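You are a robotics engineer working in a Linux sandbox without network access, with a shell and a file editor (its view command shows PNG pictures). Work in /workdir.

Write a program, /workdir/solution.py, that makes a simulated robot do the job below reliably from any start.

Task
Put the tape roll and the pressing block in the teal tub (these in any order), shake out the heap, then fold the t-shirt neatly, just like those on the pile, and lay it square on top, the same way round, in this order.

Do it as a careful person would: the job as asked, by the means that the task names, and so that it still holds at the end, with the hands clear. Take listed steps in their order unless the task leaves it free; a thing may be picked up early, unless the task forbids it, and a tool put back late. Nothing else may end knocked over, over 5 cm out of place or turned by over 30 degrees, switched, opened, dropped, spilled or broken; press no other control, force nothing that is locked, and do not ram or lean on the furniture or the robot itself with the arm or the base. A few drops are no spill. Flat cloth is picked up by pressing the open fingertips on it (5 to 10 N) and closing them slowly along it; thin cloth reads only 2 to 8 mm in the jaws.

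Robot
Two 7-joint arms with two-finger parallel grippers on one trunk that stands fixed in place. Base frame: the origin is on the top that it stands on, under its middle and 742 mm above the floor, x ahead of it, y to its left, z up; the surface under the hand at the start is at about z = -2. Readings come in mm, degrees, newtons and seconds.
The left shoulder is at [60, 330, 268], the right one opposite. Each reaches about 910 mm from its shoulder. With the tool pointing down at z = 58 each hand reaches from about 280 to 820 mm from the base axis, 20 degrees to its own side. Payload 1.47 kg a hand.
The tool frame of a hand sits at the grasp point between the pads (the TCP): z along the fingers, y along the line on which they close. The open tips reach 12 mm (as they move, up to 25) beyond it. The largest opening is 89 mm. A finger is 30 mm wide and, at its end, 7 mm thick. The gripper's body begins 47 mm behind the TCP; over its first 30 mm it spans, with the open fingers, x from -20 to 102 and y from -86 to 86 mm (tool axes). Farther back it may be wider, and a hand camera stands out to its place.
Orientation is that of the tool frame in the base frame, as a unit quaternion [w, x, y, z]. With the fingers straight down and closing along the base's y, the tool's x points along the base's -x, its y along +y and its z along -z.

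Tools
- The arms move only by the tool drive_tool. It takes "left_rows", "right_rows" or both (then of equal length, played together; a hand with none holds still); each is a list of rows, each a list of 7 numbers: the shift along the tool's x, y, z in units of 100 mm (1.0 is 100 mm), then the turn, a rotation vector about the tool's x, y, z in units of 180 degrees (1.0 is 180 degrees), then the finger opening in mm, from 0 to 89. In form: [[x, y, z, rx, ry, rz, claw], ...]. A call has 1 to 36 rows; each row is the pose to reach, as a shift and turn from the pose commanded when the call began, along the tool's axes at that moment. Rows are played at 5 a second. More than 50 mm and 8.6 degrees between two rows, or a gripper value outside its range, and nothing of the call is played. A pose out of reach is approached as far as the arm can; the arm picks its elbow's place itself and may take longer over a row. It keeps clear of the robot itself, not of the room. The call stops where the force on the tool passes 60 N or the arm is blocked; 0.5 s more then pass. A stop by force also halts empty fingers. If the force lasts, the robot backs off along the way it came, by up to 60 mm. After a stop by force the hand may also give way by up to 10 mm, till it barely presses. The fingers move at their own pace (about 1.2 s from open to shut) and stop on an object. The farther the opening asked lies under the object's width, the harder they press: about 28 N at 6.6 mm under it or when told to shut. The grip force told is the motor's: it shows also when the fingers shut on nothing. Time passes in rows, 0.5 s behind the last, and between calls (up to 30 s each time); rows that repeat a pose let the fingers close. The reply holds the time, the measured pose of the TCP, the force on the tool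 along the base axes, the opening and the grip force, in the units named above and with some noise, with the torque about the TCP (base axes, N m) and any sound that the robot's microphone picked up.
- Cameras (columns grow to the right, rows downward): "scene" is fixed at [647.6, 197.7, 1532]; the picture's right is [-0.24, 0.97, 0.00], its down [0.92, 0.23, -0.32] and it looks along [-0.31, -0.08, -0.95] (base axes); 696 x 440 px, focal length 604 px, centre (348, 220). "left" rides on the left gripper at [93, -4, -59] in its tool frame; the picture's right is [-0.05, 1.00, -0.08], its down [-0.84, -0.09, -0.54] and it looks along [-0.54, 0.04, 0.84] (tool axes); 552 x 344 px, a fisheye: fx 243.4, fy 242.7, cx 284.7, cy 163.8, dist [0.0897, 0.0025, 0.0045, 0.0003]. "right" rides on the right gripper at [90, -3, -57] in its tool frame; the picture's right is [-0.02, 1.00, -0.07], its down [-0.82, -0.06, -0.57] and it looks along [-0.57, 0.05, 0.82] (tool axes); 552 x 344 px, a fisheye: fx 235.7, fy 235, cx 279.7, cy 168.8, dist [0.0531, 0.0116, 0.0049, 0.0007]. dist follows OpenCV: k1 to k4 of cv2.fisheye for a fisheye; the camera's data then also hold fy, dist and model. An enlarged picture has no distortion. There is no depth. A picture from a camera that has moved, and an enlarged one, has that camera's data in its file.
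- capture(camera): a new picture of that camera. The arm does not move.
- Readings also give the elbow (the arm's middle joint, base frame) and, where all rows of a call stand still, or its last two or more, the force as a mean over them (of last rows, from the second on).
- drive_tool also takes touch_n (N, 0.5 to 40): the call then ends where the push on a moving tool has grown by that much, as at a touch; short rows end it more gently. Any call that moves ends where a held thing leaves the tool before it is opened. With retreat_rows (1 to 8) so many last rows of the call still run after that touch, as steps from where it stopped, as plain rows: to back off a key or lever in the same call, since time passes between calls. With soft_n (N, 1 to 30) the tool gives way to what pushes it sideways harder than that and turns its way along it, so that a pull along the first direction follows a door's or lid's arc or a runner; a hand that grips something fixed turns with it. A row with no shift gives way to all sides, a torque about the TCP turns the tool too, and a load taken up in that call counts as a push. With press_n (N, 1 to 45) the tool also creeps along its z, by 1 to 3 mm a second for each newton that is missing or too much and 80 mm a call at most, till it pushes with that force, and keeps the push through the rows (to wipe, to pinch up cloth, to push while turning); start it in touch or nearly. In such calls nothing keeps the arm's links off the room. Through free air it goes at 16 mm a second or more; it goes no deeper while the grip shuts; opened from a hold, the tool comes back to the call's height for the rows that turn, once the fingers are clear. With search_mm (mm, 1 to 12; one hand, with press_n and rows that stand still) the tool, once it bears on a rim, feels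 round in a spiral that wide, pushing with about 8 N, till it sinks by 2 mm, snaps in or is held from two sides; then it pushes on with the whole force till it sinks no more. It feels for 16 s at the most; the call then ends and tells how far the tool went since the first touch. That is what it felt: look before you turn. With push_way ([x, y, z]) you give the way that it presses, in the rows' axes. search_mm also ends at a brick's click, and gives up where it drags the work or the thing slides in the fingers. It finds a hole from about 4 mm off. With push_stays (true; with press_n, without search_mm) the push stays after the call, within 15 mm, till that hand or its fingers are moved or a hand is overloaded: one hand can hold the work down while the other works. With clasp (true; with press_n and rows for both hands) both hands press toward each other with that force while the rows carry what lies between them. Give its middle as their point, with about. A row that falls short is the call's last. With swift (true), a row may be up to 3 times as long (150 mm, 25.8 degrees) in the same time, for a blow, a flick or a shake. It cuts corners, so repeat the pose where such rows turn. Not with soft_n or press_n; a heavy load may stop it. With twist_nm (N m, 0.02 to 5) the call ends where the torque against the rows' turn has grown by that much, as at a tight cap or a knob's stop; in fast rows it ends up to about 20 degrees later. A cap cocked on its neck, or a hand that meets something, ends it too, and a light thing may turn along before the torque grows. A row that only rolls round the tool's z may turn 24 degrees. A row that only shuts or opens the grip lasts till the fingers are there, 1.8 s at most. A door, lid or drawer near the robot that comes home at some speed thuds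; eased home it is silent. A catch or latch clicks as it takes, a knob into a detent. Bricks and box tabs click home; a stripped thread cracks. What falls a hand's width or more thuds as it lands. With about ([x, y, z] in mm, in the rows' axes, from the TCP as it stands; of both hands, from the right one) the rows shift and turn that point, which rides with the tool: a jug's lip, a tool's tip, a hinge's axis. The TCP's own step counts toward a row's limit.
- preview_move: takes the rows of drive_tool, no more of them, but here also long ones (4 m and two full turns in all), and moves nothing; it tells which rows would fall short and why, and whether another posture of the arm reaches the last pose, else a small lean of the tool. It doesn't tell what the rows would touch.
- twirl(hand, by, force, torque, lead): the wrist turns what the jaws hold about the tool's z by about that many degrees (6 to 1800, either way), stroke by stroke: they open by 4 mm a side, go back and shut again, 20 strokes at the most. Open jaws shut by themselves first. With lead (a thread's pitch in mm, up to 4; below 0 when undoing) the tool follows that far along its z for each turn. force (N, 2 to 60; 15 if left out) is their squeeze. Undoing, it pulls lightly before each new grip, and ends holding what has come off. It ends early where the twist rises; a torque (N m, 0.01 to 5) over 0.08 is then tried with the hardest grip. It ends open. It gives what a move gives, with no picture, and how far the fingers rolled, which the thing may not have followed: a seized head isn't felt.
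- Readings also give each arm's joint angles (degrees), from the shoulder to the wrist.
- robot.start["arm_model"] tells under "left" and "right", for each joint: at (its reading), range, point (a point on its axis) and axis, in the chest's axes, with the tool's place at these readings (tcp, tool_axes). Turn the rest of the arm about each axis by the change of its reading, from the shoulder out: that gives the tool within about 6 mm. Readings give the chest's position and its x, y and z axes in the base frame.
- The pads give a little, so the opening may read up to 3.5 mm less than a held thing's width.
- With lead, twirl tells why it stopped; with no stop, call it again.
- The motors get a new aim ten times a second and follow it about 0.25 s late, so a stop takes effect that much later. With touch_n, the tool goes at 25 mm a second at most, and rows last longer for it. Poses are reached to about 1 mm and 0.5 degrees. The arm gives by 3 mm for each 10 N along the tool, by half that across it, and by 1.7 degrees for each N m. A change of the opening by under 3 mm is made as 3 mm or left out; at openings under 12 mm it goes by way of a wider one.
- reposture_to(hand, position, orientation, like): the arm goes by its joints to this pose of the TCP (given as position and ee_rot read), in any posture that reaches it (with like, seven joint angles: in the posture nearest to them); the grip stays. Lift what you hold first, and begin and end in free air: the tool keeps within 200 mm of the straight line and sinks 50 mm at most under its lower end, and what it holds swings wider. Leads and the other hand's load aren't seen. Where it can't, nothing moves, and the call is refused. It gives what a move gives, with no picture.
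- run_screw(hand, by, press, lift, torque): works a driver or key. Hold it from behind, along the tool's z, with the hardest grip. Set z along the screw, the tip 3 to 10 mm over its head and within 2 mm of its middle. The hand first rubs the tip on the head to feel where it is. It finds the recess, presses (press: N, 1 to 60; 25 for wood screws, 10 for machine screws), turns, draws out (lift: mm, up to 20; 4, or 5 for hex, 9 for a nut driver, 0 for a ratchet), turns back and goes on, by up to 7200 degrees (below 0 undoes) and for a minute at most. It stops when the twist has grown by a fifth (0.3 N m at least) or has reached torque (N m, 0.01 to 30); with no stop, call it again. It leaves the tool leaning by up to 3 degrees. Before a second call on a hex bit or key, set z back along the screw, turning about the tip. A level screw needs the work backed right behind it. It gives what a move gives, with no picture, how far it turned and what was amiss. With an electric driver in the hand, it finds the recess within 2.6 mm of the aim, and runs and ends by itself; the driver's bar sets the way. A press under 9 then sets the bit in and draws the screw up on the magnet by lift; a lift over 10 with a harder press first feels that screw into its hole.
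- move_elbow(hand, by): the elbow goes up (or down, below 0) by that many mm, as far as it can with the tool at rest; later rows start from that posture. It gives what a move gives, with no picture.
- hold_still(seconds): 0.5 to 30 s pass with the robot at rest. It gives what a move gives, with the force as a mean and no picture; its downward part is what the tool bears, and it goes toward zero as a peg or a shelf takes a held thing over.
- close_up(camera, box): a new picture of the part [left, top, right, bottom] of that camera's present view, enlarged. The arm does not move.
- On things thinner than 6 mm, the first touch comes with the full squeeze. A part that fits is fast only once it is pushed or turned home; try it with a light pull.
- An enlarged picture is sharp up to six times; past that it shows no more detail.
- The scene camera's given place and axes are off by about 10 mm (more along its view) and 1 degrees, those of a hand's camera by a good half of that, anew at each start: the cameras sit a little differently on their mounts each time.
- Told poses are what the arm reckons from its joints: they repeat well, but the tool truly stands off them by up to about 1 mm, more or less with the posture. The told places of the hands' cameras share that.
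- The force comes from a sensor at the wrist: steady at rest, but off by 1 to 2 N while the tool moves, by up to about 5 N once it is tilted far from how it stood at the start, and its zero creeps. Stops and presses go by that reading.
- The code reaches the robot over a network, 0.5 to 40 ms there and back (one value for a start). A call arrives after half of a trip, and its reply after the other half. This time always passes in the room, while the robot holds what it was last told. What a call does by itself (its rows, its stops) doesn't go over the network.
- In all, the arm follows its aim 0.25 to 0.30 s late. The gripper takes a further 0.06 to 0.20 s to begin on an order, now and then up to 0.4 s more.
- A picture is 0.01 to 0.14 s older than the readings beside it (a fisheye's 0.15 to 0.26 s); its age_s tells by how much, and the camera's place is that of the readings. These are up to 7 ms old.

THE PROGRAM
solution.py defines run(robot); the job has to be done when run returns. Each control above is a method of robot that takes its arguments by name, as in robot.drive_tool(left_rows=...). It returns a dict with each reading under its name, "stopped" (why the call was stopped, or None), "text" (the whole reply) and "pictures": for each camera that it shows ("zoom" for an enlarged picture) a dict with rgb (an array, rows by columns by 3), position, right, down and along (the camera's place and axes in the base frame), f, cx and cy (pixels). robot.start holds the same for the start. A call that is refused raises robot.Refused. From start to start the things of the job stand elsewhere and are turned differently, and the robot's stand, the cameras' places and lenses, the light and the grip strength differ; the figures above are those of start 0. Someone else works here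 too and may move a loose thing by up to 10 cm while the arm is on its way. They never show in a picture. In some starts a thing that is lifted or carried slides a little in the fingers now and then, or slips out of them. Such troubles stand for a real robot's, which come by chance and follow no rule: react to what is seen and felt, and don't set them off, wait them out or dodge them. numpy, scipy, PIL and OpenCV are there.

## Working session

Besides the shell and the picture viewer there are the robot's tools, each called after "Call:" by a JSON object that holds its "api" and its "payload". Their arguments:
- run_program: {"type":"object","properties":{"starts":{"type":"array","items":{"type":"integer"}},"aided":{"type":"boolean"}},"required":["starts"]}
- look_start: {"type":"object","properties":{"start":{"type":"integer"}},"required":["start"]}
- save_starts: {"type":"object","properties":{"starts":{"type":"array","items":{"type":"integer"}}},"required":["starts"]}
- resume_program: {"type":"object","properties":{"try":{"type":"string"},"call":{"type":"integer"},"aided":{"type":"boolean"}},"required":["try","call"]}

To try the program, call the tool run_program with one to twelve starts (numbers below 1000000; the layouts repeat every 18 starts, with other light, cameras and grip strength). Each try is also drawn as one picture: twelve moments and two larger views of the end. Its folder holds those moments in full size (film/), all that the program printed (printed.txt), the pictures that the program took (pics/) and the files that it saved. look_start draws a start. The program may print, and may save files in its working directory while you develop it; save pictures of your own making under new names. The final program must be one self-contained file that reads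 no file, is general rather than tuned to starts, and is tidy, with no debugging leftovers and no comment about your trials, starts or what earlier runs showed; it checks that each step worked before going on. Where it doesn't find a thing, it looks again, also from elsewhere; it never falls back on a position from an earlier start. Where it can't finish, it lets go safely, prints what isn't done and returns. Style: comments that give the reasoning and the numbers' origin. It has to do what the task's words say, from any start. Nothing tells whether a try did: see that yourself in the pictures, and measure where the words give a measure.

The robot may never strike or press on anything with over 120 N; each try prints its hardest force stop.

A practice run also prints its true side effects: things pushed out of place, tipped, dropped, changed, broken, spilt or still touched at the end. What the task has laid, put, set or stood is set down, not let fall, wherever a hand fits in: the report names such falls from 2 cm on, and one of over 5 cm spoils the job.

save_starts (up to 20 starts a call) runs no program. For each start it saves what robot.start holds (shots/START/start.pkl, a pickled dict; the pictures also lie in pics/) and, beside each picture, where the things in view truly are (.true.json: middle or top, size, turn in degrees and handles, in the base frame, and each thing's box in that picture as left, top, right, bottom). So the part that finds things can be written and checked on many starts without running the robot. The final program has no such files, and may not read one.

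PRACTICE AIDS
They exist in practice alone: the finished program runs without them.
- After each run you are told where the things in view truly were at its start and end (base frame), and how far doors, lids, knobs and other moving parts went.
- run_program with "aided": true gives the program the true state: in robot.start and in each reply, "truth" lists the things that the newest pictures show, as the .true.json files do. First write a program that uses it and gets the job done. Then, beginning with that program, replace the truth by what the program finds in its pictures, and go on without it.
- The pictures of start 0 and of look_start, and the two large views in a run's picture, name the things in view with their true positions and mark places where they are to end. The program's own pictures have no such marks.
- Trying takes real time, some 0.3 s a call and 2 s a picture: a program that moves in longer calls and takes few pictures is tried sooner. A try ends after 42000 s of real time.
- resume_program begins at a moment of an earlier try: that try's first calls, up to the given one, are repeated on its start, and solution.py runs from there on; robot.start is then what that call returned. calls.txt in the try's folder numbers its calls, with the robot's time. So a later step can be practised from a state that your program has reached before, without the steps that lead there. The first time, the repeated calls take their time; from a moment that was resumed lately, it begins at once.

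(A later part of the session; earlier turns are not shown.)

```bash
cd /workdir/dev && cat p2*.py p3*.py p4*.py
```

```text
# ---------------------------------------------------------------- pictures

class View:
    """A picture with its camera; axes holds the picture's right, down and along."""

    def __init__(self, picture):
        self.rgb = np.ascontiguousarray(picture["rgb"], np.uint8)
        self.position = np.array(picture["position"], float)
        self.axes = np.array([picture[k] for k in ("right", "down", "along")], float)
        self.focal = np.array([picture["f"], picture.get("fy", picture["f"])], float)
        self.centre = np.array([picture["cx"], picture["cy"]], float) - 0.5
        self.dist = picture["dist"] if picture.get("model") == "fisheye" else None
        # In logarithms, shade shifts all three colours alike and drops out of their differences.
        self.log = np.log(cv2.GaussianBlur(self.rgb.astype(np.float32), (0, 0), 0.8) + 3)

    def mounted(self, error):
        """Position and axes if the camera sits off by error (mm and radians, its own axes)."""
        return self.position + error[:3] @ self.axes, cv2.Rodrigues(error[3:])[0] @ self.axes

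    def correct(self, error):
        self.position, self.axes = self.mounted(error)
        return self

    def balance(self, table_points, expected=None):
        """Set red: how much redder than the table each pixel is (NaN where it is black).

        Each camera has its own colour cast, so the table is measured in the picture.
        """
        ratio = self.log[..., 0] - self.log[..., 1]
        ratio[(self.log.max(-1) < np.log(22)) & (ratio < 0.25)] = np.nan
        wood = self.sample(ratio, table_points)
        wood = wood[np.isfinite(wood)]
        level = np.median(wood) if expected is None else expected
        for _ in range(3):
            alike = wood[np.abs(wood - level) < 0.05]
            level = np.median(alike) if len(alike) > 50 else level
        self.red, self.wood = ratio - level, level
        return self

    def project(self, points):
        own = (np.asarray(points, float) - self.position) @ self.axes.T
        if self.dist is None:
            return self.centre + self.focal * own[..., :2] / np.maximum(own[..., 2:], 1e-3)
        off_axis = np.linalg.norm(own[..., :2], axis=-1, keepdims=True) + 1e-9
        angle = np.arctan2(off_axis, own[..., 2:])
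        bent = angle * np.polyval([*self.dist[::-1], 1.0], angle ** 2)
        return self.centre + self.focal * bent * own[..., :2] / off_axis

    def sample(self, image, points):
        """An image of this view's size, read at a 2-D array of points; NaN outside."""
        pixels = self.project(points).astype(np.float32)
        return cv2.remap(image.astype(np.float32), pixels, None, cv2.INTER_LINEAR,
                         borderValue=(np.nan,) * 4)


def find_front_edge(views):
    """The table's frame: its origin lies on the front edge, straight ahead of the robot.

    Table and floor are both wood.  But from view to view the floor's planks
    shift, and only a line in the table's own plane stays in its place.
    """
    plane, lines = at_height(grid(Frame([0, 0], 0), (380, 760), (-480, 420), 2), 0), []
    for view in views:
        slope = ndimage.gaussian_filter(view.sample(view.log, plane), (1.5, 8, 0), order=(1, 0, 0), truncate=2)
        size = np.linalg.norm(slope, axis=-1)
        lines.append(np.clip(np.log(size / np.nanmedian(size) + 1e-3), -0.5, 1.2))
    everywhere, best = np.nansum(lines, 0).ravel(), (-np.inf, None)
    for angle in np.arange(-12, 12.1, 0.25):
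        strips = (Frame([0, 0], angle).to_own(plane)[..., 0] // 2).astype(int).ravel()
        score = np.bincount(strips, everywhere)
        score = score - ndimage.median_filter(score, 25)
        if score.max() > best[0]:
            best = (score.max(), Frame([(2 * score.argmax() + 1) / towards(angle)[0], 0], angle))
            ratio = score.max() / score[abs(np.arange(len(score)) - score.argmax()) > 8].max()  #dev
    best[1].ratio = ratio; note('edge', best[1].origin, best[1].angle, ratio)  #dev
    return best[1]


def grid(frame, first, second, step):
    """Points of the table's plane, step mm apart, over these ranges of a frame's axes."""
    own = np.meshgrid(np.arange(*first, step), np.arange(*second, step), indexing="ij")
    return frame.to_base(np.stack(own, -1))


def mount_errors(shots, table):
    """How each hand's camera sits off its stated mount, from (hand, view) pairs.

    Features are matched between views from above; with the right mounts, the
    two rays to a feature meet.
    """
    plane = at_height(grid(table, (-560, 0), (-520, 520), 1.3), 20)
    sift, features = cv2.SIFT_create(1500, contrastThreshold=0.008), []
    for hand, view in shots:
        grey = view.sample(view.log.mean(-1), plane)
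        usable = ndimage.binary_erosion(np.isfinite(grey), iterations=6)
        grey = np.nan_to_num(128 + 90 * (grey - np.nanmedian(grey)), nan=128)
        keys, looks = sift.detectAndCompute(np.clip(grey, 0, 255).astype(np.uint8),
                                            usable.astype(np.uint8))
        places = table.to_base(np.array([k.pt[::-1] for k in keys]) * 1.3 + [-560, -520])
        features.append((places, looks, (at_height(places, 20) - view.position) @ view.axes.T))
    pairs, matcher = [], cv2.BFMatcher()
    for a, (places_a, looks_a, rays_a) in enumerate(features):
        for b, (places_b, looks_b, rays_b) in enumerate(features[:a]):
            near = np.linalg.norm(places_a[:, None] - places_b, axis=2) < 70
            found = [(m[0].queryIdx, m[0].trainIdx)
                     for m in matcher.knnMatch(looks_a, looks_b, 2, near.astype(np.uint8))
                     if len(m) == 2 and m[0].distance < min(0.7 * m[1].distance, 230)]
            if found:
                i, j = np.array(found).T
                pairs.append((a, b, rays_a[i], rays_b[j]))
    spread = np.array([4, 4, 5, 0.01, 0.01, 0.01])      # the stated errors of the mounts

    def misses(scaled):
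        errors = dict(zip(HANDS, scaled.reshape(2, 6) * spread))
        cameras = [view.mounted(errors[hand]) for hand, view in shots]
        parts = [0.5 * scaled]
        for a, b, rays_a, rays_b in pairs:
            across = np.cross(rays_a @ cameras[a][1], rays_b @ cameras[b][1])
            parts.append(across @ (cameras[a][0] - cameras[b][0]) / np.linalg.norm(across, axis=1))
        return np.concatenate(parts)

    scaled = np.zeros(12)
    for tolerance in (5.0, 2.0, 0.8):
        scaled = least_squares(misses, scaled, loss="cauchy", f_scale=tolerance).x
    note('calib', len(misses(scaled)), int((abs(misses(scaled))<1.5).sum()), float(np.median(abs(misses(scaled)))), scaled)  #dev
    return dict(zip(HANDS, scaled.reshape(2, 6) * spread))


def relief(views, plane, heights):
    """For a plane's 1 mm grid, the height at which two views match best; NaN where none does."""
    greys, matches = [view.log.mean(-1) for view in views], []

    def blur(image, size=7):
        return cv2.GaussianBlur(image, (0, 0), size)

    for z in heights:
        a, b = (view.sample(grey, at_height(plane, z)) for view, grey in zip(views, greys))
        a, b = blur(a, 1) - blur(a, 4), blur(b, 1) - blur(b, 4)
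        matches.append(np.nan_to_num(blur(a * b) / np.sqrt(blur(a * a) * blur(b * b) + 1e-12)))
    return np.where(np.max(matches, 0) > 0.7, heights[np.argmax(matches, 0)], np.nan)


# ---------------------------------------------------------------- the rigid things and the pile
#
# Sizes are the things' usual ones in mm; the fits find what they are this time.

BLOCK_SIZE, BLOCK_HEIGHT = (116.0, 44.0), 36.0
TAPE_HEIGHT = 20.0
TUB_HEIGHT, TUB_WALL, TUB_FLOOR = 41.0, 6.0, 4.0     # the wall counts the rim's lip
PILE_HEIGHT = 46.0                                   # a board and two folded shirts
BOARD_RIM = np.array([30.0, 23.0])                   # the most that the board stands out under them
# How much redder than the table, as log(red / green): about half of each thing's contrast.
CLOTH_RED, BLOCK_RED, TUB_RED = 0.14, 0.07, -0.3


class Box(Frame):
    """A thing with a rectangular footprint; its length lies along the first axis."""

    def __init__(self, origin, angle, size, height):
        super().__init__(origin, angle)
        self.size, self.height = np.array(size, float), height

    def corners(self, margin=0.0):
        return self.to_base([[1, 1], [-1, 1], [-1, -1], [1, -1]] * (self.size / 2 + margin))

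    def solid(self, foot, margin=0.0, pieces=1):
        """Points round its bottom and its top, so many pieces to a side."""
        corners = self.corners(margin)
        ring = np.linspace(corners, np.roll(corners, 1, 0), pieces, endpoint=False).reshape(-1, 2)
        return np.vstack([at_height(ring, z) for z in (foot, foot + self.height)])

    def distance(self, points):
        """How far points lie outside the footprint (below 0: inside)."""
        return (np.abs(self.to_own(points)) - self.size / 2).max(-1)


def box_round(points, height):
    origin, size, angle = cv2.minAreaRect(np.asarray(points, np.float32))
    if size[0] < size[1]:
        size, angle = size[::-1], angle + 90
    return Box(origin, wrap(angle, 180), size, height)


def disc(radius):
    return cv2.getStructuringElement(cv2.MORPH_ELLIPSE, (2 * int(radius) + 1,) * 2)


def opened(mask, radius):
    return cv2.morphologyEx(mask.astype(np.uint8), cv2.MORPH_OPEN, disc(radius)) > 0


def closed(mask, radius):
    mask = cv2.morphologyEx(mask.astype(np.uint8), cv2.MORPH_CLOSE, disc(radius))
    return ndimage.binary_fill_holes(mask)


def blobs(mask, least=1):
    """The connected parts of a mask, the largest first."""
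    labels, _ = ndimage.label(mask)
    areas = np.bincount(labels.ravel())[1:]
    return [labels == k + 1 for k in np.argsort(-areas) if areas[k] >= least]


def border(mask, plane):
    """The points of a plane's grid that outline a mask, in order."""
    lines, _ = cv2.findContours(mask.astype(np.uint8), cv2.RETR_EXTERNAL, cv2.CHAIN_APPROX_NONE)
    if not lines:
        return np.zeros((0, 2))
    columns, rows = np.vstack(lines)[:, 0].T
    return plane[rows, columns]


def redness(views, plane, z):
    """What all views that see a point agree on: the weakest of their contrasts."""
    each = np.array([view.sample(view.red, at_height(plane, z)) for view in views])
    weakest = np.nan_to_num(np.abs(each), nan=9).argmin(0)
    return np.nan_to_num(np.take_along_axis(each, weakest[None], 0)[0])


def fit_box(view, guess, foot, level):
    """Refine a box so that its silhouette runs where the view's redness passes level."""
    half, top = guess.size / 2 + 40, foot + guess.height
    plane = grid(guess, (-half[0], half[0]), (-half[1], half[1]), 0.7)
    red = view.sample(view.red, at_height(plane, top))
    mask = closed(opened(red / level > 1, 2), 2)
    seen = ndimage.binary_erosion(np.isfinite(red), iterations=4)
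    points = plane[mask & ~ndimage.binary_erosion(mask) & seen]
    points = points[np.abs(guess.distance(points)) < 22]
    if len(points) < guess.size.sum():
        return None

    def misses(values):
        rays = Box(values[:2], values[2], values[3:], guess.height).solid(foot) - view.position
        shadow = view.position[:2] + rays[:, :2] * (top - view.position[2]) / rays[:, 2:]
        normals = towards(values[2] + np.arange(0, 360, 10)).T
        return (points @ normals.T - (shadow @ normals.T).max(0)).max(1)

    values = np.r_[guess.origin, guess.angle, guess.size]
    for tolerance in (4.0, 1.0):
        values = least_squares(misses, values, loss="cauchy", f_scale=tolerance).x
    # Half of the circumference has to be there, and about the size that was expected.
    if (np.abs(misses(values)) < 2).sum() * 0.7 < values[3:].sum() \
            or np.abs(values[3:] - guess.size).max() > 25:
        return None
    return Box(values[:2], values[2], values[3:], guess.height)


def find_tub(views, plane, foot):
    """The large teal patch."""
    teal = closed(opened(redness(views, plane, foot + TUB_HEIGHT) < TUB_RED, 1), 6)
    for part in blobs(teal, 2000):
        tub = box_round(plane[part], TUB_HEIGHT)
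        if 160 < tub.size[0] < 250 and 110 < tub.size[1] < 190:
            return tub
    return None


def find_block(views, plane, foot, where=True):
    """A reddish bar of the block's size with none of that colour beside it (2 mm grid)."""
    red = np.clip(redness(views, plane, foot + BLOCK_HEIGHT) / (2 * BLOCK_RED), 0, 1)
    offsets = plane[:81, :81] - plane[40, 40]
    best = (0.45, None)
    for angle in range(-90, 90, 6):
        along, across = np.moveaxis(Frame([0, 0], angle).to_own(offsets), -1, 0)
        parts = [(abs(along) < 52) & (abs(across) < 17), (abs(abs(along) - 73) < 6) & (abs(across) < 17),
                 (abs(along) < 52) & (abs(across - 33) < 5), (abs(along) < 52) & (abs(across + 33) < 5)]
        inside, ends, left, right = (
            cv2.filter2D(red, -1, (part / part.sum()).astype(np.float32)) for part in parts)
        score = inside - 0.3 * ends - 0.3 * (left + right) - 0.3 * np.maximum(left, right)
        score *= where
        if score.max() > best[0]:
            centre = plane[np.unravel_index(score.argmax(), score.shape)]
            best = (score.max(), Box(centre, angle, BLOCK_SIZE, BLOCK_HEIGHT))
    note('block score', round(float(best[0]),2))  #dev
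    return best[1]


def find_tape(views, plane, foot, where=True):
    """The middle of a ring with a dark hole.

    The glossy face may mirror a lamp and lose its colour, so the hole counts most.
    """
    top, spokes = foot + TAPE_HEIGHT, towards(np.arange(0, 360, 30)).T
    view = views[-1]
    bright = view.log[..., 0]
    light = cv2.GaussianBlur(view.sample(bright, at_height(plane, top)), (0, 0), 0.7)
    red = np.clip(redness(views, plane, top), -0.05, 0.15)

    def round_about(image, radius):
        return np.array([ndimage.shift(image, s * radius / 2, order=0, cval=np.nan) for s in spokes])

    hole = np.sort(round_about(light, 18) - round_about(light, 8), axis=0)[1]
    ring = round_about(red, 18).mean(0) - np.median(round_about(red, 38), axis=0)
    score = np.nan_to_num(np.minimum(hole, 0.4) + 3 * ring) * (hole > 0.05) * where
    score *= np.median(round_about(red, 18), axis=0) > 0
    note('tape score', round(float(score.max()),2))  #dev
    if score.max() < 0.5:
        return None
    centre = plane[np.unravel_index(score.argmax(), score.shape)]
    spokes, radii = towards(np.arange(0, 360, 10)).T, np.arange(5, 19, 0.25)
    for _ in range(3):
        profile = np.exp(view.sample(bright, at_height(centre + spokes[:, None] * radii[:, None], top)))
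        rim = radii[np.nan_to_num(ndimage.gaussian_filter1d(profile, 2, order=1)).argmax(1)]
        circle = np.c_[spokes, np.ones(len(spokes))]
        centre = centre + least_squares(lambda v: circle @ v - rim, [0, 0, 12], loss="soft_l1").x[:2]
    return centre


def find_pile(views, plane, foot):
    """The patch of cloth that is a rectangle with a print on it."""
    cloth = opened(redness(views, plane, foot + PILE_HEIGHT) > CLOTH_RED, 1)
    best = (0.84, None)
    for part in blobs(opened(closed(cloth, 2), 12), 6000):
        pile = box_round(plane[part], PILE_HEIGHT)
        filled = part.sum() * 4 / pile.size.prod() + min((part & ~cloth).sum() / part.sum(), 0.05)
        if filled > best[0] and pile.size[0] < 270:
            best = (filled, pile)
    return best[1]


def measure_pile(views, guess, foot):
    """The pile's shirts, seen from above, with the first axis from their collars to their folds."""
    plane = grid(guess, (-150, 150), (-135, 135), 1.0)
    red = redness(views, plane, foot + PILE_HEIGHT - 10) > CLOTH_RED     # a shirt is widest at half its height
    parts = blobs(opened(closed(red, 2), 2), 20000)
    if not parts:
        return None
    pile = box_round(plane[parts[0]], PILE_HEIGHT)
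    if np.abs(pile.size - guess.size).max() > 30:
        return None
    # The neckline and the sloping shoulders leave the collar's end of the rectangle emptier.
    along = pile.to_own(plane[parts[0]])[:, 0]
    end = pile.size[0] / 2 - 20
    if (along > end).sum() < (along < -end).sum():
        pile = Box(pile.origin, wrap(pile.angle + 180), pile.size, PILE_HEIGHT)
    return pile


# ---------------------------------------------------------------- the work place

TABLE_DEPTH = 780.0             # from the front edge to the wall behind the robot
FARTHEST_EDGE = 620.0           # with the robot's back at that wall: the safe guess to begin with
ZOOM_BOX = [130, 0, 430, 240]   # the part of a hand's picture that the fingers leave free


class Bench:
    """The table and what stands on it, as far as the cameras and a touch have told."""

    def __init__(self, robot):
        self.robot = robot
        self.mover = Mover(robot)
        self.set_table(Frame([FARTHEST_EDGE, 0], 0))
        self.mounts = {h: np.zeros(6) for h in HANDS}
        self.wood, self.level = {}, 0.0
        self.tub = self.pile = self.board = None

    def set_table(self, table):
        self.table = table
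        self.plane = grid(table, (-570, 30), (-560, 520), 2)
        self.mover.back_wall = Frame(table.to_base([-TABLE_DEPTH, 0]), table.angle)

    def lookouts(self):
        """Poses from which both hands see the table; the first looks straight down on it."""
        edge = self.table.origin[0]
        return [{h: to([edge - back, SIDE[h] * y], z, SIDE[h] * yaw, [ahead, SIDE[h] * out], OPEN)
                 for h in HANDS}
                for back, y, z, yaw, ahead, out in ((180, 150, 430, 0, -20, 0),
                                                    (190, 230, 330, 90, 0, -12),
                                                    (160, 170, 300, 180, 10, 0),
                                                    (190, 200, 300, 265, 0, 0))]

    def look(self, hand, enlarged=False):
        if enlarged:
            picture = self.robot.close_up(camera=hand, box=ZOOM_BOX)["pictures"]["zoom"]
        else:
            picture = self.robot.capture(camera=hand)["pictures"][hand]
        wood = at_height(grid(self.table, (-600, -10), (-450, 450), 8), self.level)
        view = View(picture).correct(self.mounts[hand])
        view.balance(wood, self.wood.get((hand, enlarged)))
        self.wood.setdefault((hand, enlarged), view.wood)
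        return view

    def overview(self):
        """Sharp views of the table's middle, from above."""
        self.mover.travel(self.lookouts()[0])
        return [self.look(h, enlarged=True) for h in HANDS]

    def search(self, finder, what, enlarged=False):
        """What finder makes of the table, from the first lookout that shows it."""
        for lookout in self.lookouts():
            self.mover.travel(lookout)
            found = finder([self.look(h, enlarged) for h in HANDS], self.plane, self.level)
            if found is not None:
                return found
        raise Trouble(f"the {what} is not to be seen")

    def over(self, hand, xy, height, yaw=None, grip=None, tilt=0.0):
        """The goal with the fingertips this high over the table."""
        return self.mover.tips_to(hand, xy, self.level + height, yaw, grip, tilt)

    def get_ready(self):
        """Take a safe posture, calibrate the cameras and feel for the table."""
        first = self.lookouts()[0]
        self.mover.go({"right": first["right"]})
        for hand in HANDS[::-1]:
            self.mover.take_posture(hand, first[hand])
        self.mover.travel(first)
        wide = {h: self.look(h) for h in HANDS}
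        shots = []
        for lookout in self.lookouts():
            self.mover.travel(lookout)
            shots += [(h, self.look(h, enlarged=True)) for h in HANDS]
        self.mounts = mount_errors(shots, self.table)
        self.set_table(find_front_edge([view.correct(self.mounts[h]) for h, view in shots]))
        wide = [wide[h].correct(self.mounts[h]) for h in HANDS]
        self.feel_table(wide)
        self.tub = find_tub(wide, self.plane, self.level) or self.search(find_tub, "tub")
        self.pile = find_pile(wide, self.plane, self.level) or self.search(find_pile, "pile")

    def feel_table(self, views):
        """Touch the middle of the largest bare patch that a hand reaches upright."""
        own = self.table.to_own(self.plane)
        taken = opened(np.abs(redness(views, self.plane, 15)) > BLOCK_RED, 2)
        room = ndimage.distance_transform_edt(~taken)
        room[(own[..., 0] > -45) | (self.plane[..., 0] < 280) | (np.abs(self.plane[..., 1]) > 200)] = 0
        spot = self.plane[np.unravel_index(room.argmax(), room.shape)]
        hand = "left" if spot[1] > -50 else "right"
        # The camera goes to the side that is away from the heap in the table's middle.
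        yaw = SIDE[hand] * 170 + np.clip(wrap(heading(self.table.to_base([-230, -50]) - spot)
                                              - SIDE[hand] * 170), -100, 100)
        self.mover.travel({hand: self.over(hand, spot, 140, yaw, 0), **self.aside(OTHER[hand])})
        self.mover.go({hand: self.over(hand, spot, 25)})
        if not self.mover.go({hand: self.over(hand, spot, -20), "step": 3}, touch_n=3):
            raise Trouble("the table is not where it should be")
        self.level = self.mover.place(hand)[2] - TIP
        note('level', self.level, self.mover.force(hand), self.robot.things['tape roll']['foot_top_z'][0] if self.robot.things else 0)  #dev

    def cloth(self, views, height=4):
        """Where on the plane's grid the loose shirt is: red that isn't pile or in the tub."""
        points, each = at_height(self.plane, self.level + height), []
        for view in views:
            red = view.red.copy()
            for box in (self.tub, self.pile):
                outline = cv2.convexHull(view.project(box.solid(self.level, 8, 6)).astype(np.int32))
                cv2.fillConvexPoly(red, outline, float("nan"))
            each.append(view.sample(red, points))
        on_table = self.table.to_own(self.plane)[..., 0] < 12
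        return opened((np.fmin.reduce(each) > CLOTH_RED) & on_table, 1)

    def look_at_pile(self):
        """Two sharp views from above it; the hand leans so that its camera looks straight down."""
        views = []
        for yaw, ahead in ((260, -40), (260, 70)):
            side = towards(yaw + 180)
            above = self.pile.origin - 55 * side + [ahead, 0]
            self.mover.travel({"left": self.over("left", above, 330, yaw, OPEN, 20 * side), **self.aside("right")})
            views.append(self.look("left", enlarged=True))
        return views

    def see_pile(self):
        """Measure the pile; from then on, no hand may come near it or the tub."""
        for _ in range(3):
            pile = measure_pile(self.look_at_pile(), self.pile, self.level)
            if pile:
                note('pile', pile.origin, pile.angle, pile.size)  #dev
                self.pile, self.board = pile, Box(pile.origin, pile.angle, pile.size + 2 * BOARD_RIM, 0)
                self.mover.obstacles = {name: (box, self.level + box.height)
                                        for name, box in (("tub", self.tub), ("pile", pile))}
                return pile
            self.pile = self.search(find_pile, "pile")
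        raise Trouble("the pile can't be made out")

    def aside(self, hand):
        """The goal that takes an idle hand out of the other's way."""
        place = [self.table.origin[0] - 170, SIDE[hand] * 340]
        return {hand: self.over(hand, place, 230, SIDE[hand] * 250, self.mover.state[hand][6])}
```

```bash
cd /workdir/dev && cat p5*.py p6*.py
```

```text
# ---------------------------------------------------------------- into the tub

CARRY = TUB_HEIGHT + 12     # a carried thing just clears the rim, so a slip is no long fall


class Stower:
    """Puts the block along one side of the tub, and the tape in the lane beside it."""

    hand = "right"

    def __init__(self, bench):
        self.bench, self.mover = bench, bench.mover

    def move(self, xy, height, yaw=None, grip=None, **leg):
        return {self.hand: self.bench.over(self.hand, xy, height, yaw, grip), **leg}

    def look_from_above(self, xy, height, yaw, grip=None):
        self.mover.travel({**self.move(xy, height, yaw, grip), **self.bench.aside(OTHER[self.hand])})
        return self.bench.look(self.hand)

    def see_tub(self, yaw):
        """Look down on the tub, follow it if it has been moved, and measure it."""
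        bench = self.bench
        for _ in range(3):
            view = self.look_from_above(bench.tub.origin, 200, yaw)
            rough = find_tub([view], bench.plane, bench.level)
            fitted = fit_box(view, rough or bench.tub, bench.level, TUB_RED)
            if fitted:
                bench.tub = fitted
                note('tub', fitted.origin, fitted.angle, fitted.size)  #dev
                return view
            bench.tub = bench.search(find_tub, "tub")
        raise Trouble("the tub can't be made out")

    def contents(self):
        """The block and the tape, or None for each that isn't in the tub."""
        view, tub = self.see_tub(-180), self.bench.tub
        plane = grid(tub, (-170, 170), (-140, 140), 2)
        floor, inside = self.bench.level + TUB_FLOOR, tub.distance(plane) < -15
        block = find_block([view], plane, floor, inside)
        if block:
            block = fit_box(view, block, floor, BLOCK_RED) or block
        return block, find_tape([view], plane, floor, inside)

    def find_again(self, finder, xy, yaw):
        """Look from close by, as someone may have moved the thing while the arm was on its way."""
        view, plane = self.look_from_above(xy, 110, yaw, OPEN), self.bench.plane
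        found = finder([view], plane, self.bench.level, np.linalg.norm(plane - xy, axis=-1) < 20)
        if found is None:
            raise Trouble("the thing is no longer where it was")
        return view, found

    def grasp(self, xy, yaw, top, height, widths):
        """Close on a thing with the fingertips at this height, and lift it."""
        self.mover.go(self.move(xy, top + 25, yaw, widths[1] + 14), PAUSE)
        # The wide jaws are shorter than shut ones, so they have passed its top when this ends.
        if self.mover.go(self.move(xy, height), touch_n=6):
            raise Trouble("the fingers came down on something")
        self.mover.go({self.hand: to(grip=0)})
        self.mover.go(self.move(xy, height + CARRY, step=25))
        if not widths[0] < self.mover.width(self.hand) < widths[1]:
            raise Trouble("the grasp missed")

    def set_down(self, entry, place, yaw, height):
        """Lower the held thing into the tub at entry, shift it to place and let go."""
        mover, floor = self.mover, height + TUB_FLOOR
        mover.go(self.move(entry, height + CARRY, yaw, step=30), PAUSE)
        self.check_tub()
        if mover.go(self.move(entry, floor + 7), touch_n=5) \
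                and mover.tips(self.hand)[2] > self.bench.level + floor + 16:
            raise Trouble("something is in the way in the tub")
        if np.linalg.norm(place - entry) > 2:
            mover.go(self.move(place, mover.tips(self.hand)[2] - self.bench.level), touch_n=4)
        mover.go(self.move(mover.tips(self.hand), floor - 6, step=2), touch_n=3)
        note('down', mover.tips(self.hand)[2] - self.bench.level - height, mover.force(self.hand))  #dev
        mover.go({self.hand: to(grip=mover.width(self.hand) + 8)})
        mover.go(self.move(mover.tips(self.hand), CLEAR, step=15))

    def stow_block(self, tape):
        bench = self.bench
        block = bench.search(find_block, "block")
        yaw = wrap(block.angle, 180) - 180
        view, block = self.find_again(find_block, block.origin, yaw)
        block = fit_box(view, block, bench.level, BLOCK_RED) or block
        note('block', block.origin, block.angle, block.size)  #dev
        self.grasp(block.origin, yaw + wrap(block.angle - yaw, 180), BLOCK_HEIGHT, 17, (33, 52))
        tub = bench.tub
        # 14 mm stay between block and wall, for the finger and its opening.
        shift = tub.size[1] / 2 - TUB_WALL / 2 - self.mover.width(self.hand) / 2 - 14
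        side = -1 if tape is None else -np.sign(tub.to_own(tape)[1])
        place = tub.to_base([0, side * shift])
        self.set_down(tub.origin if tape is None else place, place, wrap(tub.angle, 180) - 180, 17)

    def stow_tape(self, block):
        bench = self.bench
        tape = bench.search(find_tape, "tape", enlarged=True)
        # The jaws close along the tub's nearest wall, which may leave no room for a finger.
        beside = np.argmax(np.abs(bench.tub.to_own(tape)) - bench.tub.size / 2)
        yaw = wrap(bench.tub.angle, 180) - 180 + 90 * beside
        _, tape = self.find_again(find_tape, tape, yaw)
        note('tape', tape)  #dev
        self.grasp(tape, yaw, TAPE_HEIGHT, 2, (38, 62))
        tub = bench.tub
        side = -np.sign(tub.to_own(block.origin)[1])
        lane = (side * tub.to_own(block.corners())[:, 1]).max(), (tub.size[1] - TUB_WALL) / 2
        place = tub.to_base([0, side * np.mean(lane)])
        note('lane', lane)  #dev
        self.set_down(place, place, wrap(tub.angle, 180) - 90, 2)

    def check_tub(self):
        """Make sure, from just over it, that the tub is still where it was measured."""
        bench, view = self.bench, self.bench.look(self.hand)
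        red = view.sample(view.red, at_height(bench.plane, bench.level + TUB_HEIGHT))
        outside = bench.tub.distance(bench.plane)
        wrong = (red < TUB_RED) & (outside > 22) | (np.abs(red) < 0.04) & (outside < -15)
        note('check tub', opened(wrong, 2).sum())  #dev
        if opened(wrong, 2).sum() > 250:
            raise Trouble("the tub has been moved")

    def put_back(self):
        """Set down on the bare table whatever is still in the jaws, and open them."""
        mover = self.mover
        if mover.state[self.hand][6] == 0 and mover.width(self.hand) > 12:
            bare = self.bench.table.to_base([-70, self.bench.tub.origin[1] + 190])
            high = min(mover.tips(self.hand)[2] - self.bench.level + CARRY, CARRY + 25)
            mover.go(self.move(mover.tips(self.hand), high), self.move(bare, high, step=30))
            mover.go(self.move(bare, 0), touch_n=4)
        if mover.state[self.hand][6] == 0:
            mover.go({self.hand: to(grip=mover.width(self.hand) + 15)})

    def stow_both(self):
        for _ in range(8):
            try:
                block, tape = self.contents()
                if block is None:
                    self.stow_block(tape)
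                elif tape is None:
                    self.stow_tape(block)
                else:
                    return
            except MISHAPS as trouble:
                print("Trying again at the tub:", trouble)
                self.put_back()
        raise Trouble("the tape and the block are not both in the tub")


# ---------------------------------------------------------------- handling cloth
#
# A spot is a point on the cloth's edge and the way that leads outward from there.
# A waypoint maps each holding hand to (xy, height over the table, turn since the pinch).

PINCH_N = 7.0       # the middle of the advised 5 to 10 N
SLIDE_N = 3.0       # just over the force sensor's error in motion
TAUT_N = 1.5        # pulls the shirt straight, but not out of a weak grip


class Pleat(NamedTuple):
    """How to pinch an edge."""

    bite: float         # so much cloth goes into the jaws
    thickness: int      # how high the cloth may stand there
    least: float = 1.0  # the opening that shows that all its layers are caught
    base: float = 0.0   # the height of what it lies on

    def held(self, spot):
        return spot[0] - self.bite * spot[1]


EDGE = Pleat(26, 4)     # a pleat that small springs flat again
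TAIL = Pleat(32, 6)
HEAP = Pleat(42, 21)
STROKE = Pleat(10, 20)  # for fingers that only press


class Handler:
    """Pinches, lifts, stretches, shakes and releases cloth."""

    def __init__(self, bench):
        self.bench, self.mover = bench, bench.mover
        self.yaw = {}       # of each hand that holds cloth, as it was at the pinch
        self.splay = 0      # hands that hold close together lean apart by so many degrees

    def legs(self, waypoints, **more):
        legs = [dict(more) for _ in waypoints]
        for leg, waypoint in zip(legs, waypoints):
            for hand, (xy, height, turn) in waypoint.items():
                tilt = self.splay * unit(waypoint.get(OTHER[hand], [xy])[0] - xy)
                goal = leg[hand] = self.bench.over(hand, xy, height, self.yaw[hand] + turn, tilt=tilt)
                # At the end of the wrist's range, the cloth takes a slight twist.
                goal[3] += np.clip(self.mover.nearest_yaw(hand, goal, goal[3]) - goal[3], -25, 25)
        return legs

    def carry(self, *waypoints, step=ROW_MM):
        self.mover.go(*self.legs(waypoints, step=step))
        self.check_grip()

    def check_grip(self):
        if min(self.mover.width(h) for h in self.yaw) < 1:
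            raise Trouble("there is no cloth in the jaws")

    def grips(self, hand, held, outward):
        """The ways to close the jaws on a point, as (cost, yaw); across the cloth's edge is best."""
        lean, found = self.bench.over(hand, held, 0)[4:6], []
        for off in range(-540, 541, 10):
            yaw = heading(outward) + 90 + off
            # Both tips have to meet the table, however the hand leans.
            if self.mover.nearest_yaw(hand, held, yaw) == yaw and abs(lean @ towards(yaw + 90)) < 3:
                found.append((abs(wrap(off, 180)) ** 2 / 10 + 0.05 * abs(yaw - SIDE[hand] * 250), yaw))
        return sorted(found)[:18]

    def plan(self, choices, pleat, route, splays):
        """Choose spots and grips from which the route can be driven.

        Returns their cost, where the hands start, their legs to over the cloth, the
        spots and the yaws; or None.
        """
        bench, mover, objections = self.bench, self.mover, []
        holding, options = dict(self.yaw), []
        for extra, spots in choices:
            # An outer finger that stands on the pile's board would drag it along.
            extra += 150 * sum(bench.board.distance(Frame(edge, heading(outward)).to_base([[13, 15], [13, -15]])).min() < 4
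                               for edge, outward in spots.values())
            for grips in product(*(self.grips(h, pleat.held(spots[h]), spots[h][1]) for h in spots)):
                costs, yaws = zip(*grips)
                options += [(extra + sum(costs) + splay, spots, dict(zip(spots, yaws)), splay) for splay in splays]
        empty = [] if holding else HANDS        # while one hand holds, the other is near already
        options.sort(key=lambda option: option[0])
        for cost, spots, yaws, self.splay in options:
            if cost > options[0][0] + 250 or len(objections) > 120:
                break
            self.yaw = {**holding, **yaws}
            held = {h: pleat.held(spots[h]) for h in spots}
            above, down = (self.astride(spots, pleat, height) for height in (CLEAR, 5))
            idle = {h: bench.aside(h)[h] for h in empty if h not in spots}
            if mover.glance([{**idle, **down}]):
                continue
            shut = {h: bench.over(h, held[h], pleat.base + pleat.thickness + 5, grip=0) for h in spots}
            after = [{**idle, **down}, shut, *self.legs(route(held))]
            if mover.glance(after):
                continue
            objections.append(mover.objection(after, {**idle, **above}, margin=2.0))
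            if len(objections) < 12: note('option', round(cost), [round(y) for y in yaws.values()], self.splay, objections[-1])  #dev
            start = {h: mover.home(h, self.yaw.get(h, SIDE[h] * 250)) for h in empty}
            for way in [] if objections[-1] else ways(above):
                if not mover.objection([idle, *way, down], start, margin=2.0):
                    note('plan', round(cost), {h: round(y) for h, y in yaws.items()}, self.splay or '')  #dev
                    self.yaw = holding
                    return cost, start, [idle, *way], spots, yaws
        self.yaw = holding
        note('NOWAY', *{o.split(' at ')[0]: o for o in objections[::-1] if o}.values())  #dev
        return None

    def astride(self, spots, pleat, height):
        """The leg to over these spots, with the inner fingers where the jaws are to meet."""
        opening, height = pleat.bite + 10, pleat.base + pleat.thickness + height
        return {h: self.bench.over(h, pleat.held(spot) + opening / 2 * along_jaws(self.yaw[h], spot[1]),
                                   height, self.yaw[h], opening) for h, spot in spots.items()}

    def approach(self, choices, pleat, route, splays=(0,)):
        """Take the postures for the best of these (cost, {hand: spot}); returns it and the legs to there."""
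        plan = self.plan(choices, pleat, route, splays)
        if plan is None:
            raise Trouble("the arms have no room to take the cloth there")
        _, start, legs, spots, yaws = plan
        self.yaw.update(yaws)
        if start:
            self.mover.go_home(start)
        for hand, state in start.items():
            self.mover.take_posture(hand, state)
        return spots, legs

    def slide(self, frame, goal, pairs):
        """Press on one of these pairs of places in a frame, and push the cloth until that frame is at goal.

        Cloth holds better on cloth than on the table, so all layers move as one.
        """
        mover, shift, turn = self.mover, goal.origin - frame.origin, wrap(goal.angle - frame.angle)
        steps = [Frame(frame.origin + share * shift, frame.angle + share * turn) for share in (1 / 3, 2 / 3, 1)]

        def route(held):
            return [{h: (step.to_base(frame.to_own(xy)), STROKE.thickness + 5, step.angle - frame.angle)
                     for h, xy in held.items()} for step in steps]

        choices = [(10 * rank, {h: (frame.to_base(place), frame.axes[0]) for h, place in zip(HANDS, pair)})
                   for rank, pair in enumerate(pairs)]
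        spots, legs = self.approach(choices, STROKE, route)
        mover.go(*legs, self.astride(spots, STROKE, 5))
        mover.go({"rows": 7}, *self.legs(route({h: mover.tips(h) for h in HANDS}), step=14), press_n=SLIDE_N)
        self.yaw = {}
        mover.go({**{h: self.bench.over(h, mover.tips(h), CLEAR) for h in HANDS}, "step": 25})

    def pinch(self, choices, pleat, route=lambda held: [], splays=(0,)):
        """Pinch at the best of these choices; returns the route's waypoints from there.

        The inner finger stays put, so that it doesn't drag the whole shirt along.
        A hand that gets too little tries again farther in.
        """
        mover, held = self.mover, {}
        spots, legs = self.approach(choices, pleat, route, splays)
        for _ in range(3):
            mover.go(*legs, self.astride(spots, pleat, 5))
            legs, shut = [{**{h: mover.state[h].copy() for h in spots}, "rows": 4, "ease": True}], {}
            for hand, spot in spots.items():
                state, held[hand] = mover.state[hand], pleat.held(spot)
                half = tool_rotation(state).apply([0, state[6] / 2, 0])
                tcp = state[:3] - half * np.sign(half[:2] @ along_jaws(state[3], spot[1]))
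                shut[hand] = to(tcp[:2], tcp[2], grip=0)
            # Until it presses, the hand sinks by a good 3 mm a row.
            mover.drive([{"rows": 2 + pleat.thickness // 3}, {**shut, "rows": 5, "ease": True}], press_n=PINCH_N)
            note('pinch', {h: mover.width(h) for h in spots})  #dev
            spots = {h: spot for h, spot in spots.items() if mover.width(h) < pleat.least}
            if not spots:
                return route(held)
            legs[0] = {key: value for key, value in legs[0].items() if key in spots or key not in HANDS}
            pleat = pleat._replace(bite=pleat.bite + 8)
        raise Trouble("the pinch missed the cloth")

    def release(self, outward, sweep=0.0, rise=3.0):
        """Open toward the cloth's free edge; a sweep that way unrolls the pleat.

        A finger that rises as it sweeps lets a roll turn, where a level one would push it along.
        """
        mover, hands, self.yaw = self.mover, list(self.yaw), {}
        for share, leaning in product((1.0, 0.6, 0.3, 0.0), (True, False)):      # less of it where there is no room
            legs = [{"rows": 3}, {"step": 12}, {"step": 12}, {"step": 25}]
            for hand in hands:
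                state = mover.state[hand]
                shift, stroke = share * 12 * along_jaws(state[3], outward), share * sweep * outward
                legs[0][hand] = to(state[:2] + shift, grip=mover.width(hand) + 12 + 12 * share)
                legs[1][hand] = to(state[:2] + shift + 0.3 * stroke, state[2] + 0.8 * rise)
                legs[2][hand] = to(state[:2] + shift + stroke, state[2] + rise)
                tips = mover.tips(hand) + np.r_[shift + stroke, 50]
                legs[3][hand] = mover.tips_to(hand, tips, tips[2]) if leaning else to(z=state[2] + 50)
            if not mover.objection(legs):
                break
        if share < 1: note('plan share', int(share * 10))  #dev
        mover.go(*legs)

    def span(self):
        return float(np.linalg.norm(self.mover.tips("left") - self.mover.tips("right")))

    def stretch(self):
        """Pull the hands apart until the cloth between them is taut; returns their distance."""
        mover = self.mover
        apart = unit(mover.tips("left") - mover.tips("right")) * (530 - self.span()) / 2
        ends = {h: mover.tips(h) + SIDE[h] * apart for h in HANDS}
        leg = {**{h: mover.tips_to(h, end, end[2]) for h, end in ends.items()}, "step": 5}
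        slack = mover.force("right") - mover.force("left")
        for _ in range(4):      # so light a touch may be the sensor's error; a real pull lasts
            touched = mover.go(leg, touch_n=TAUT_N)
            note('stretch', self.span(), (mover.force("right") - mover.force("left") - slack) @ unit(apart))  #dev
            if not touched or (mover.force("right") - mover.force("left") - slack) @ unit(apart) > TAUT_N:
                break
        self.check_grip()
        return self.span()

    def shake(self):
        """Jerk the holding hands down and up, with some slack between them."""
        top = {h: self.mover.state[h].copy() for h in self.yaw}
        middle = np.mean([state[:2] for state in top.values()], axis=0)
        for state in top.values():
            state[:2] += 8 * unit(middle - state[:2])
        low = {h: to(state[:2] + 25 * unit(middle - state[:2]), state[2] - 100) for h, state in top.items()}
        self.mover.go(low, top, low, top, PAUSE, swift=True)


def along_jaws(yaw, outward):
    """The line on which the jaws close, pointing outward."""
    return towards(heading(outward) + wrap(yaw + 90 - heading(outward), 180))


def abreast(frame, ahead, height, span, turn=0.0):
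    """The waypoint with the hands side by side, across a frame's first axis."""
    return {h: (frame.to_base([ahead, SIDE[h] * span / 2]), height, turn) for h in HANDS}


# ---------------------------------------------------------------- seeing the shirt
#
# The shirt's own frame has its origin in the middle of the hem and points to the collar.

# Hem corner, armpit, the sleeve's two corners, shoulder and collar, measured on the flat shirt.
HALF_SHIRT = np.array([[0, 156], [253, 156], [250, 195], [325, 243], [390, 135], [415, 68], [430, 53]], float)
HEM, LENGTH = 2 * HALF_SHIRT[0, 1], HALF_SHIRT[-1, 0]
DIAGONAL = 470.0        # only a hem corner and the opposite sleeve are held farther apart than this
COLLAR_RADIUS = 54.0    # of the front collar's arch, about the middle of the neck


def shirt_outline():
    half = np.vstack([np.linspace(a, b, 7) for a, b in zip(HALF_SHIRT, HALF_SHIRT[1:])])
    return np.vstack([half, half[::-1] * [1, -1]])


def find_collar(views, packet, z):
    """The middle of the neck in a packet's frame, and how plainly the front collar shows round it.

    The grain is the way that the picture's edges run, as a complex number of
    twice their angle.  Rib and seams of a collar that lies flat follow an arch at
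    its top and on both flanks (0.5 and more); doubled back, they run straight (0.2).
    """
    plane, grain = grid(packet, (-130, 0), (-110, 110), 1.0), 0
    for view in views:
        grey = view.sample(view.log[..., 0], at_height(plane, z))
        along, across = (ndimage.gaussian_filter(grey, 1.2, order) for order in ((1, 0), (0, 1)))
        edges = np.nan_to_num(along + 1j * across) ** 2
        grain = grain + ndimage.gaussian_filter(edges, 2.5) / (ndimage.gaussian_filter(abs(edges), 2.5) + 0.008 ** 2)
    offsets, parts = np.add.outer(np.arange(-70, 71), 1j * np.arange(-70, 71)), []
    for middle in (-52, 0, 52):
        sector = (abs(abs(offsets) - COLLAR_RADIUS) < 12) & (abs(np.angle(offsets, deg=True) - middle) < 16)
        arch = sector * np.exp(2j * np.angle(offsets)) / sector.sum() / len(views)
        parts.append(cv2.filter2D(grain.real, -1, arch.real) + cv2.filter2D(grain.imag, -1, arch.imag))
    score, places = np.min(parts, 0)[:60, 70:-70], plane[:60, 70:-70]
    return packet.to_own(places[np.unravel_index(score.argmax(), score.shape)]), score.max()


class Cloth:
    """The loose shirt as seen from above: the points that it covers, and its outline."""

    def __init__(self, bench, views, height=4):
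        parts = blobs(bench.cloth(views, height), 400)
        if not parts:
            raise Trouble("the shirt is not to be seen")
        whole = closed(parts[0], 2)
        self.points, self.outline = bench.plane[whole], border(whole, bench.plane)
        # The white print leaves holes of some 3000 square mm in the red.
        self.shows_print = (whole & ~parts[0]).sum() * 4 > 1000
        note('cloth', len(self.points) * 4, (whole & ~parts[0]).sum() * 4)  #dev

    @classmethod
    def seen(cls, bench, views):
        """The shirt, or None if less shows than half of the smallest heap."""
        return cls(bench, views) if blobs(bench.cloth(views), 2500) else None

    def corner(self, scores):
        """The spot at the point with the best score."""
        tip = self.points[np.argmax(scores)]
        return tip, unit(tip - self.points[np.linalg.norm(self.points - tip, axis=1) < 40].mean(0))

    def hem(self):
        """A straight edge of the hem's length between two square corners: its frame and length."""
        line, best = self.outline[::2], (-np.inf, None)
        twice, gaps = np.vstack([line, line]), np.linalg.norm(line[:, None] - line, axis=2)
        back, ahead = np.roll(line, 14, 0) - line, np.roll(line, -14, 0) - line      # about 60 mm
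        sharp = np.linalg.norm(back + ahead, axis=1) / np.linalg.norm(back - ahead, axis=1)
        corners = (sharp > 0.5) & (sharp == ndimage.maximum_filter1d(sharp, 15, mode="wrap"))
        for a, b in np.argwhere((np.abs(gaps - HEM) < 0.13 * HEM) & corners & corners[:, None]):
            edge = twice[a:b + len(line) * (b < a) + 1]
            frame = Frame((line[a] + line[b]) / 2, heading(line[b] - line[a]) + 90)
            if frame.to_own(self.points.mean(0))[0] < 0:
                frame = Frame(frame.origin, frame.angle + 180)
            bend = np.abs(frame.to_own(edge)[:, 0]).max()
            square = min(unit(back[a]) @ frame.axes[0], unit(ahead[b]) @ frame.axes[0])
            score = 100 * square - bend - abs(gaps[a, b] - HEM) / 2
            if bend < 22 and square > 0.75 and score > best[0]:
                best = (score, (frame, gaps[a, b]))
        return best[1]

    def extent(self, frame, axis, sign, places):
        """How far the cloth reaches along one of a frame's axes, at these places on the other."""
        own = frame.to_own(self.points)
        return np.array([sign * np.max(sign * own[np.abs(own[:, 1 - axis] - place) < 4, axis], initial=-999)
                         for place in places])

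    def side(self, frame, sign, first, last):
        """The line of one long side: its place at the hem, its slope and how ragged it is."""
        places = np.linspace(first, last, 15)
        reach = self.extent(frame, 1, sign, places)
        slope, start = np.polyfit(places, reach, 1)
        return np.array([start, slope, np.abs(start + slope * places - reach).max()])

    def squared(self, frame, middle):
        """The frame moved onto a middle line (as side gives it) and to the hem; and the length."""
        frame = Frame(frame.to_base([0, middle[0]]), frame.angle + np.degrees(np.arctan(middle[1])))
        across = np.arange(-70, 71, 7)
        hem = np.median(self.extent(frame, 0, -1, across))
        return Frame(frame.to_base([hem, 0]), frame.angle), self.extent(frame, 0, 1, across).max() - hem

    def spread(self):
        """The shirt's frame if its body lies flat and whole, else None."""
        hem = self.hem()
        if hem is None:
            return None
        left, right = (self.side(hem[0], sign, 50, 200) for sign in (1, -1))
        frame, length = self.squared(hem[0], (left + right) / 2)
        widths = (left - right)[0] + (left - right)[1] * np.array([50, 200])
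        shoulders = length - self.extent(frame, 0, 1, [-125, -85, 85, 125])
        note('spread', frame.origin, frame.angle, length, widths, left[2], right[2], shoulders)  #dev
        if np.abs(widths - HEM).max() < 28 and max(left[2], right[2]) < 14 \
                and abs(length - LENGTH) < 45 and shoulders.max() < 70:
            return frame
        return None
```

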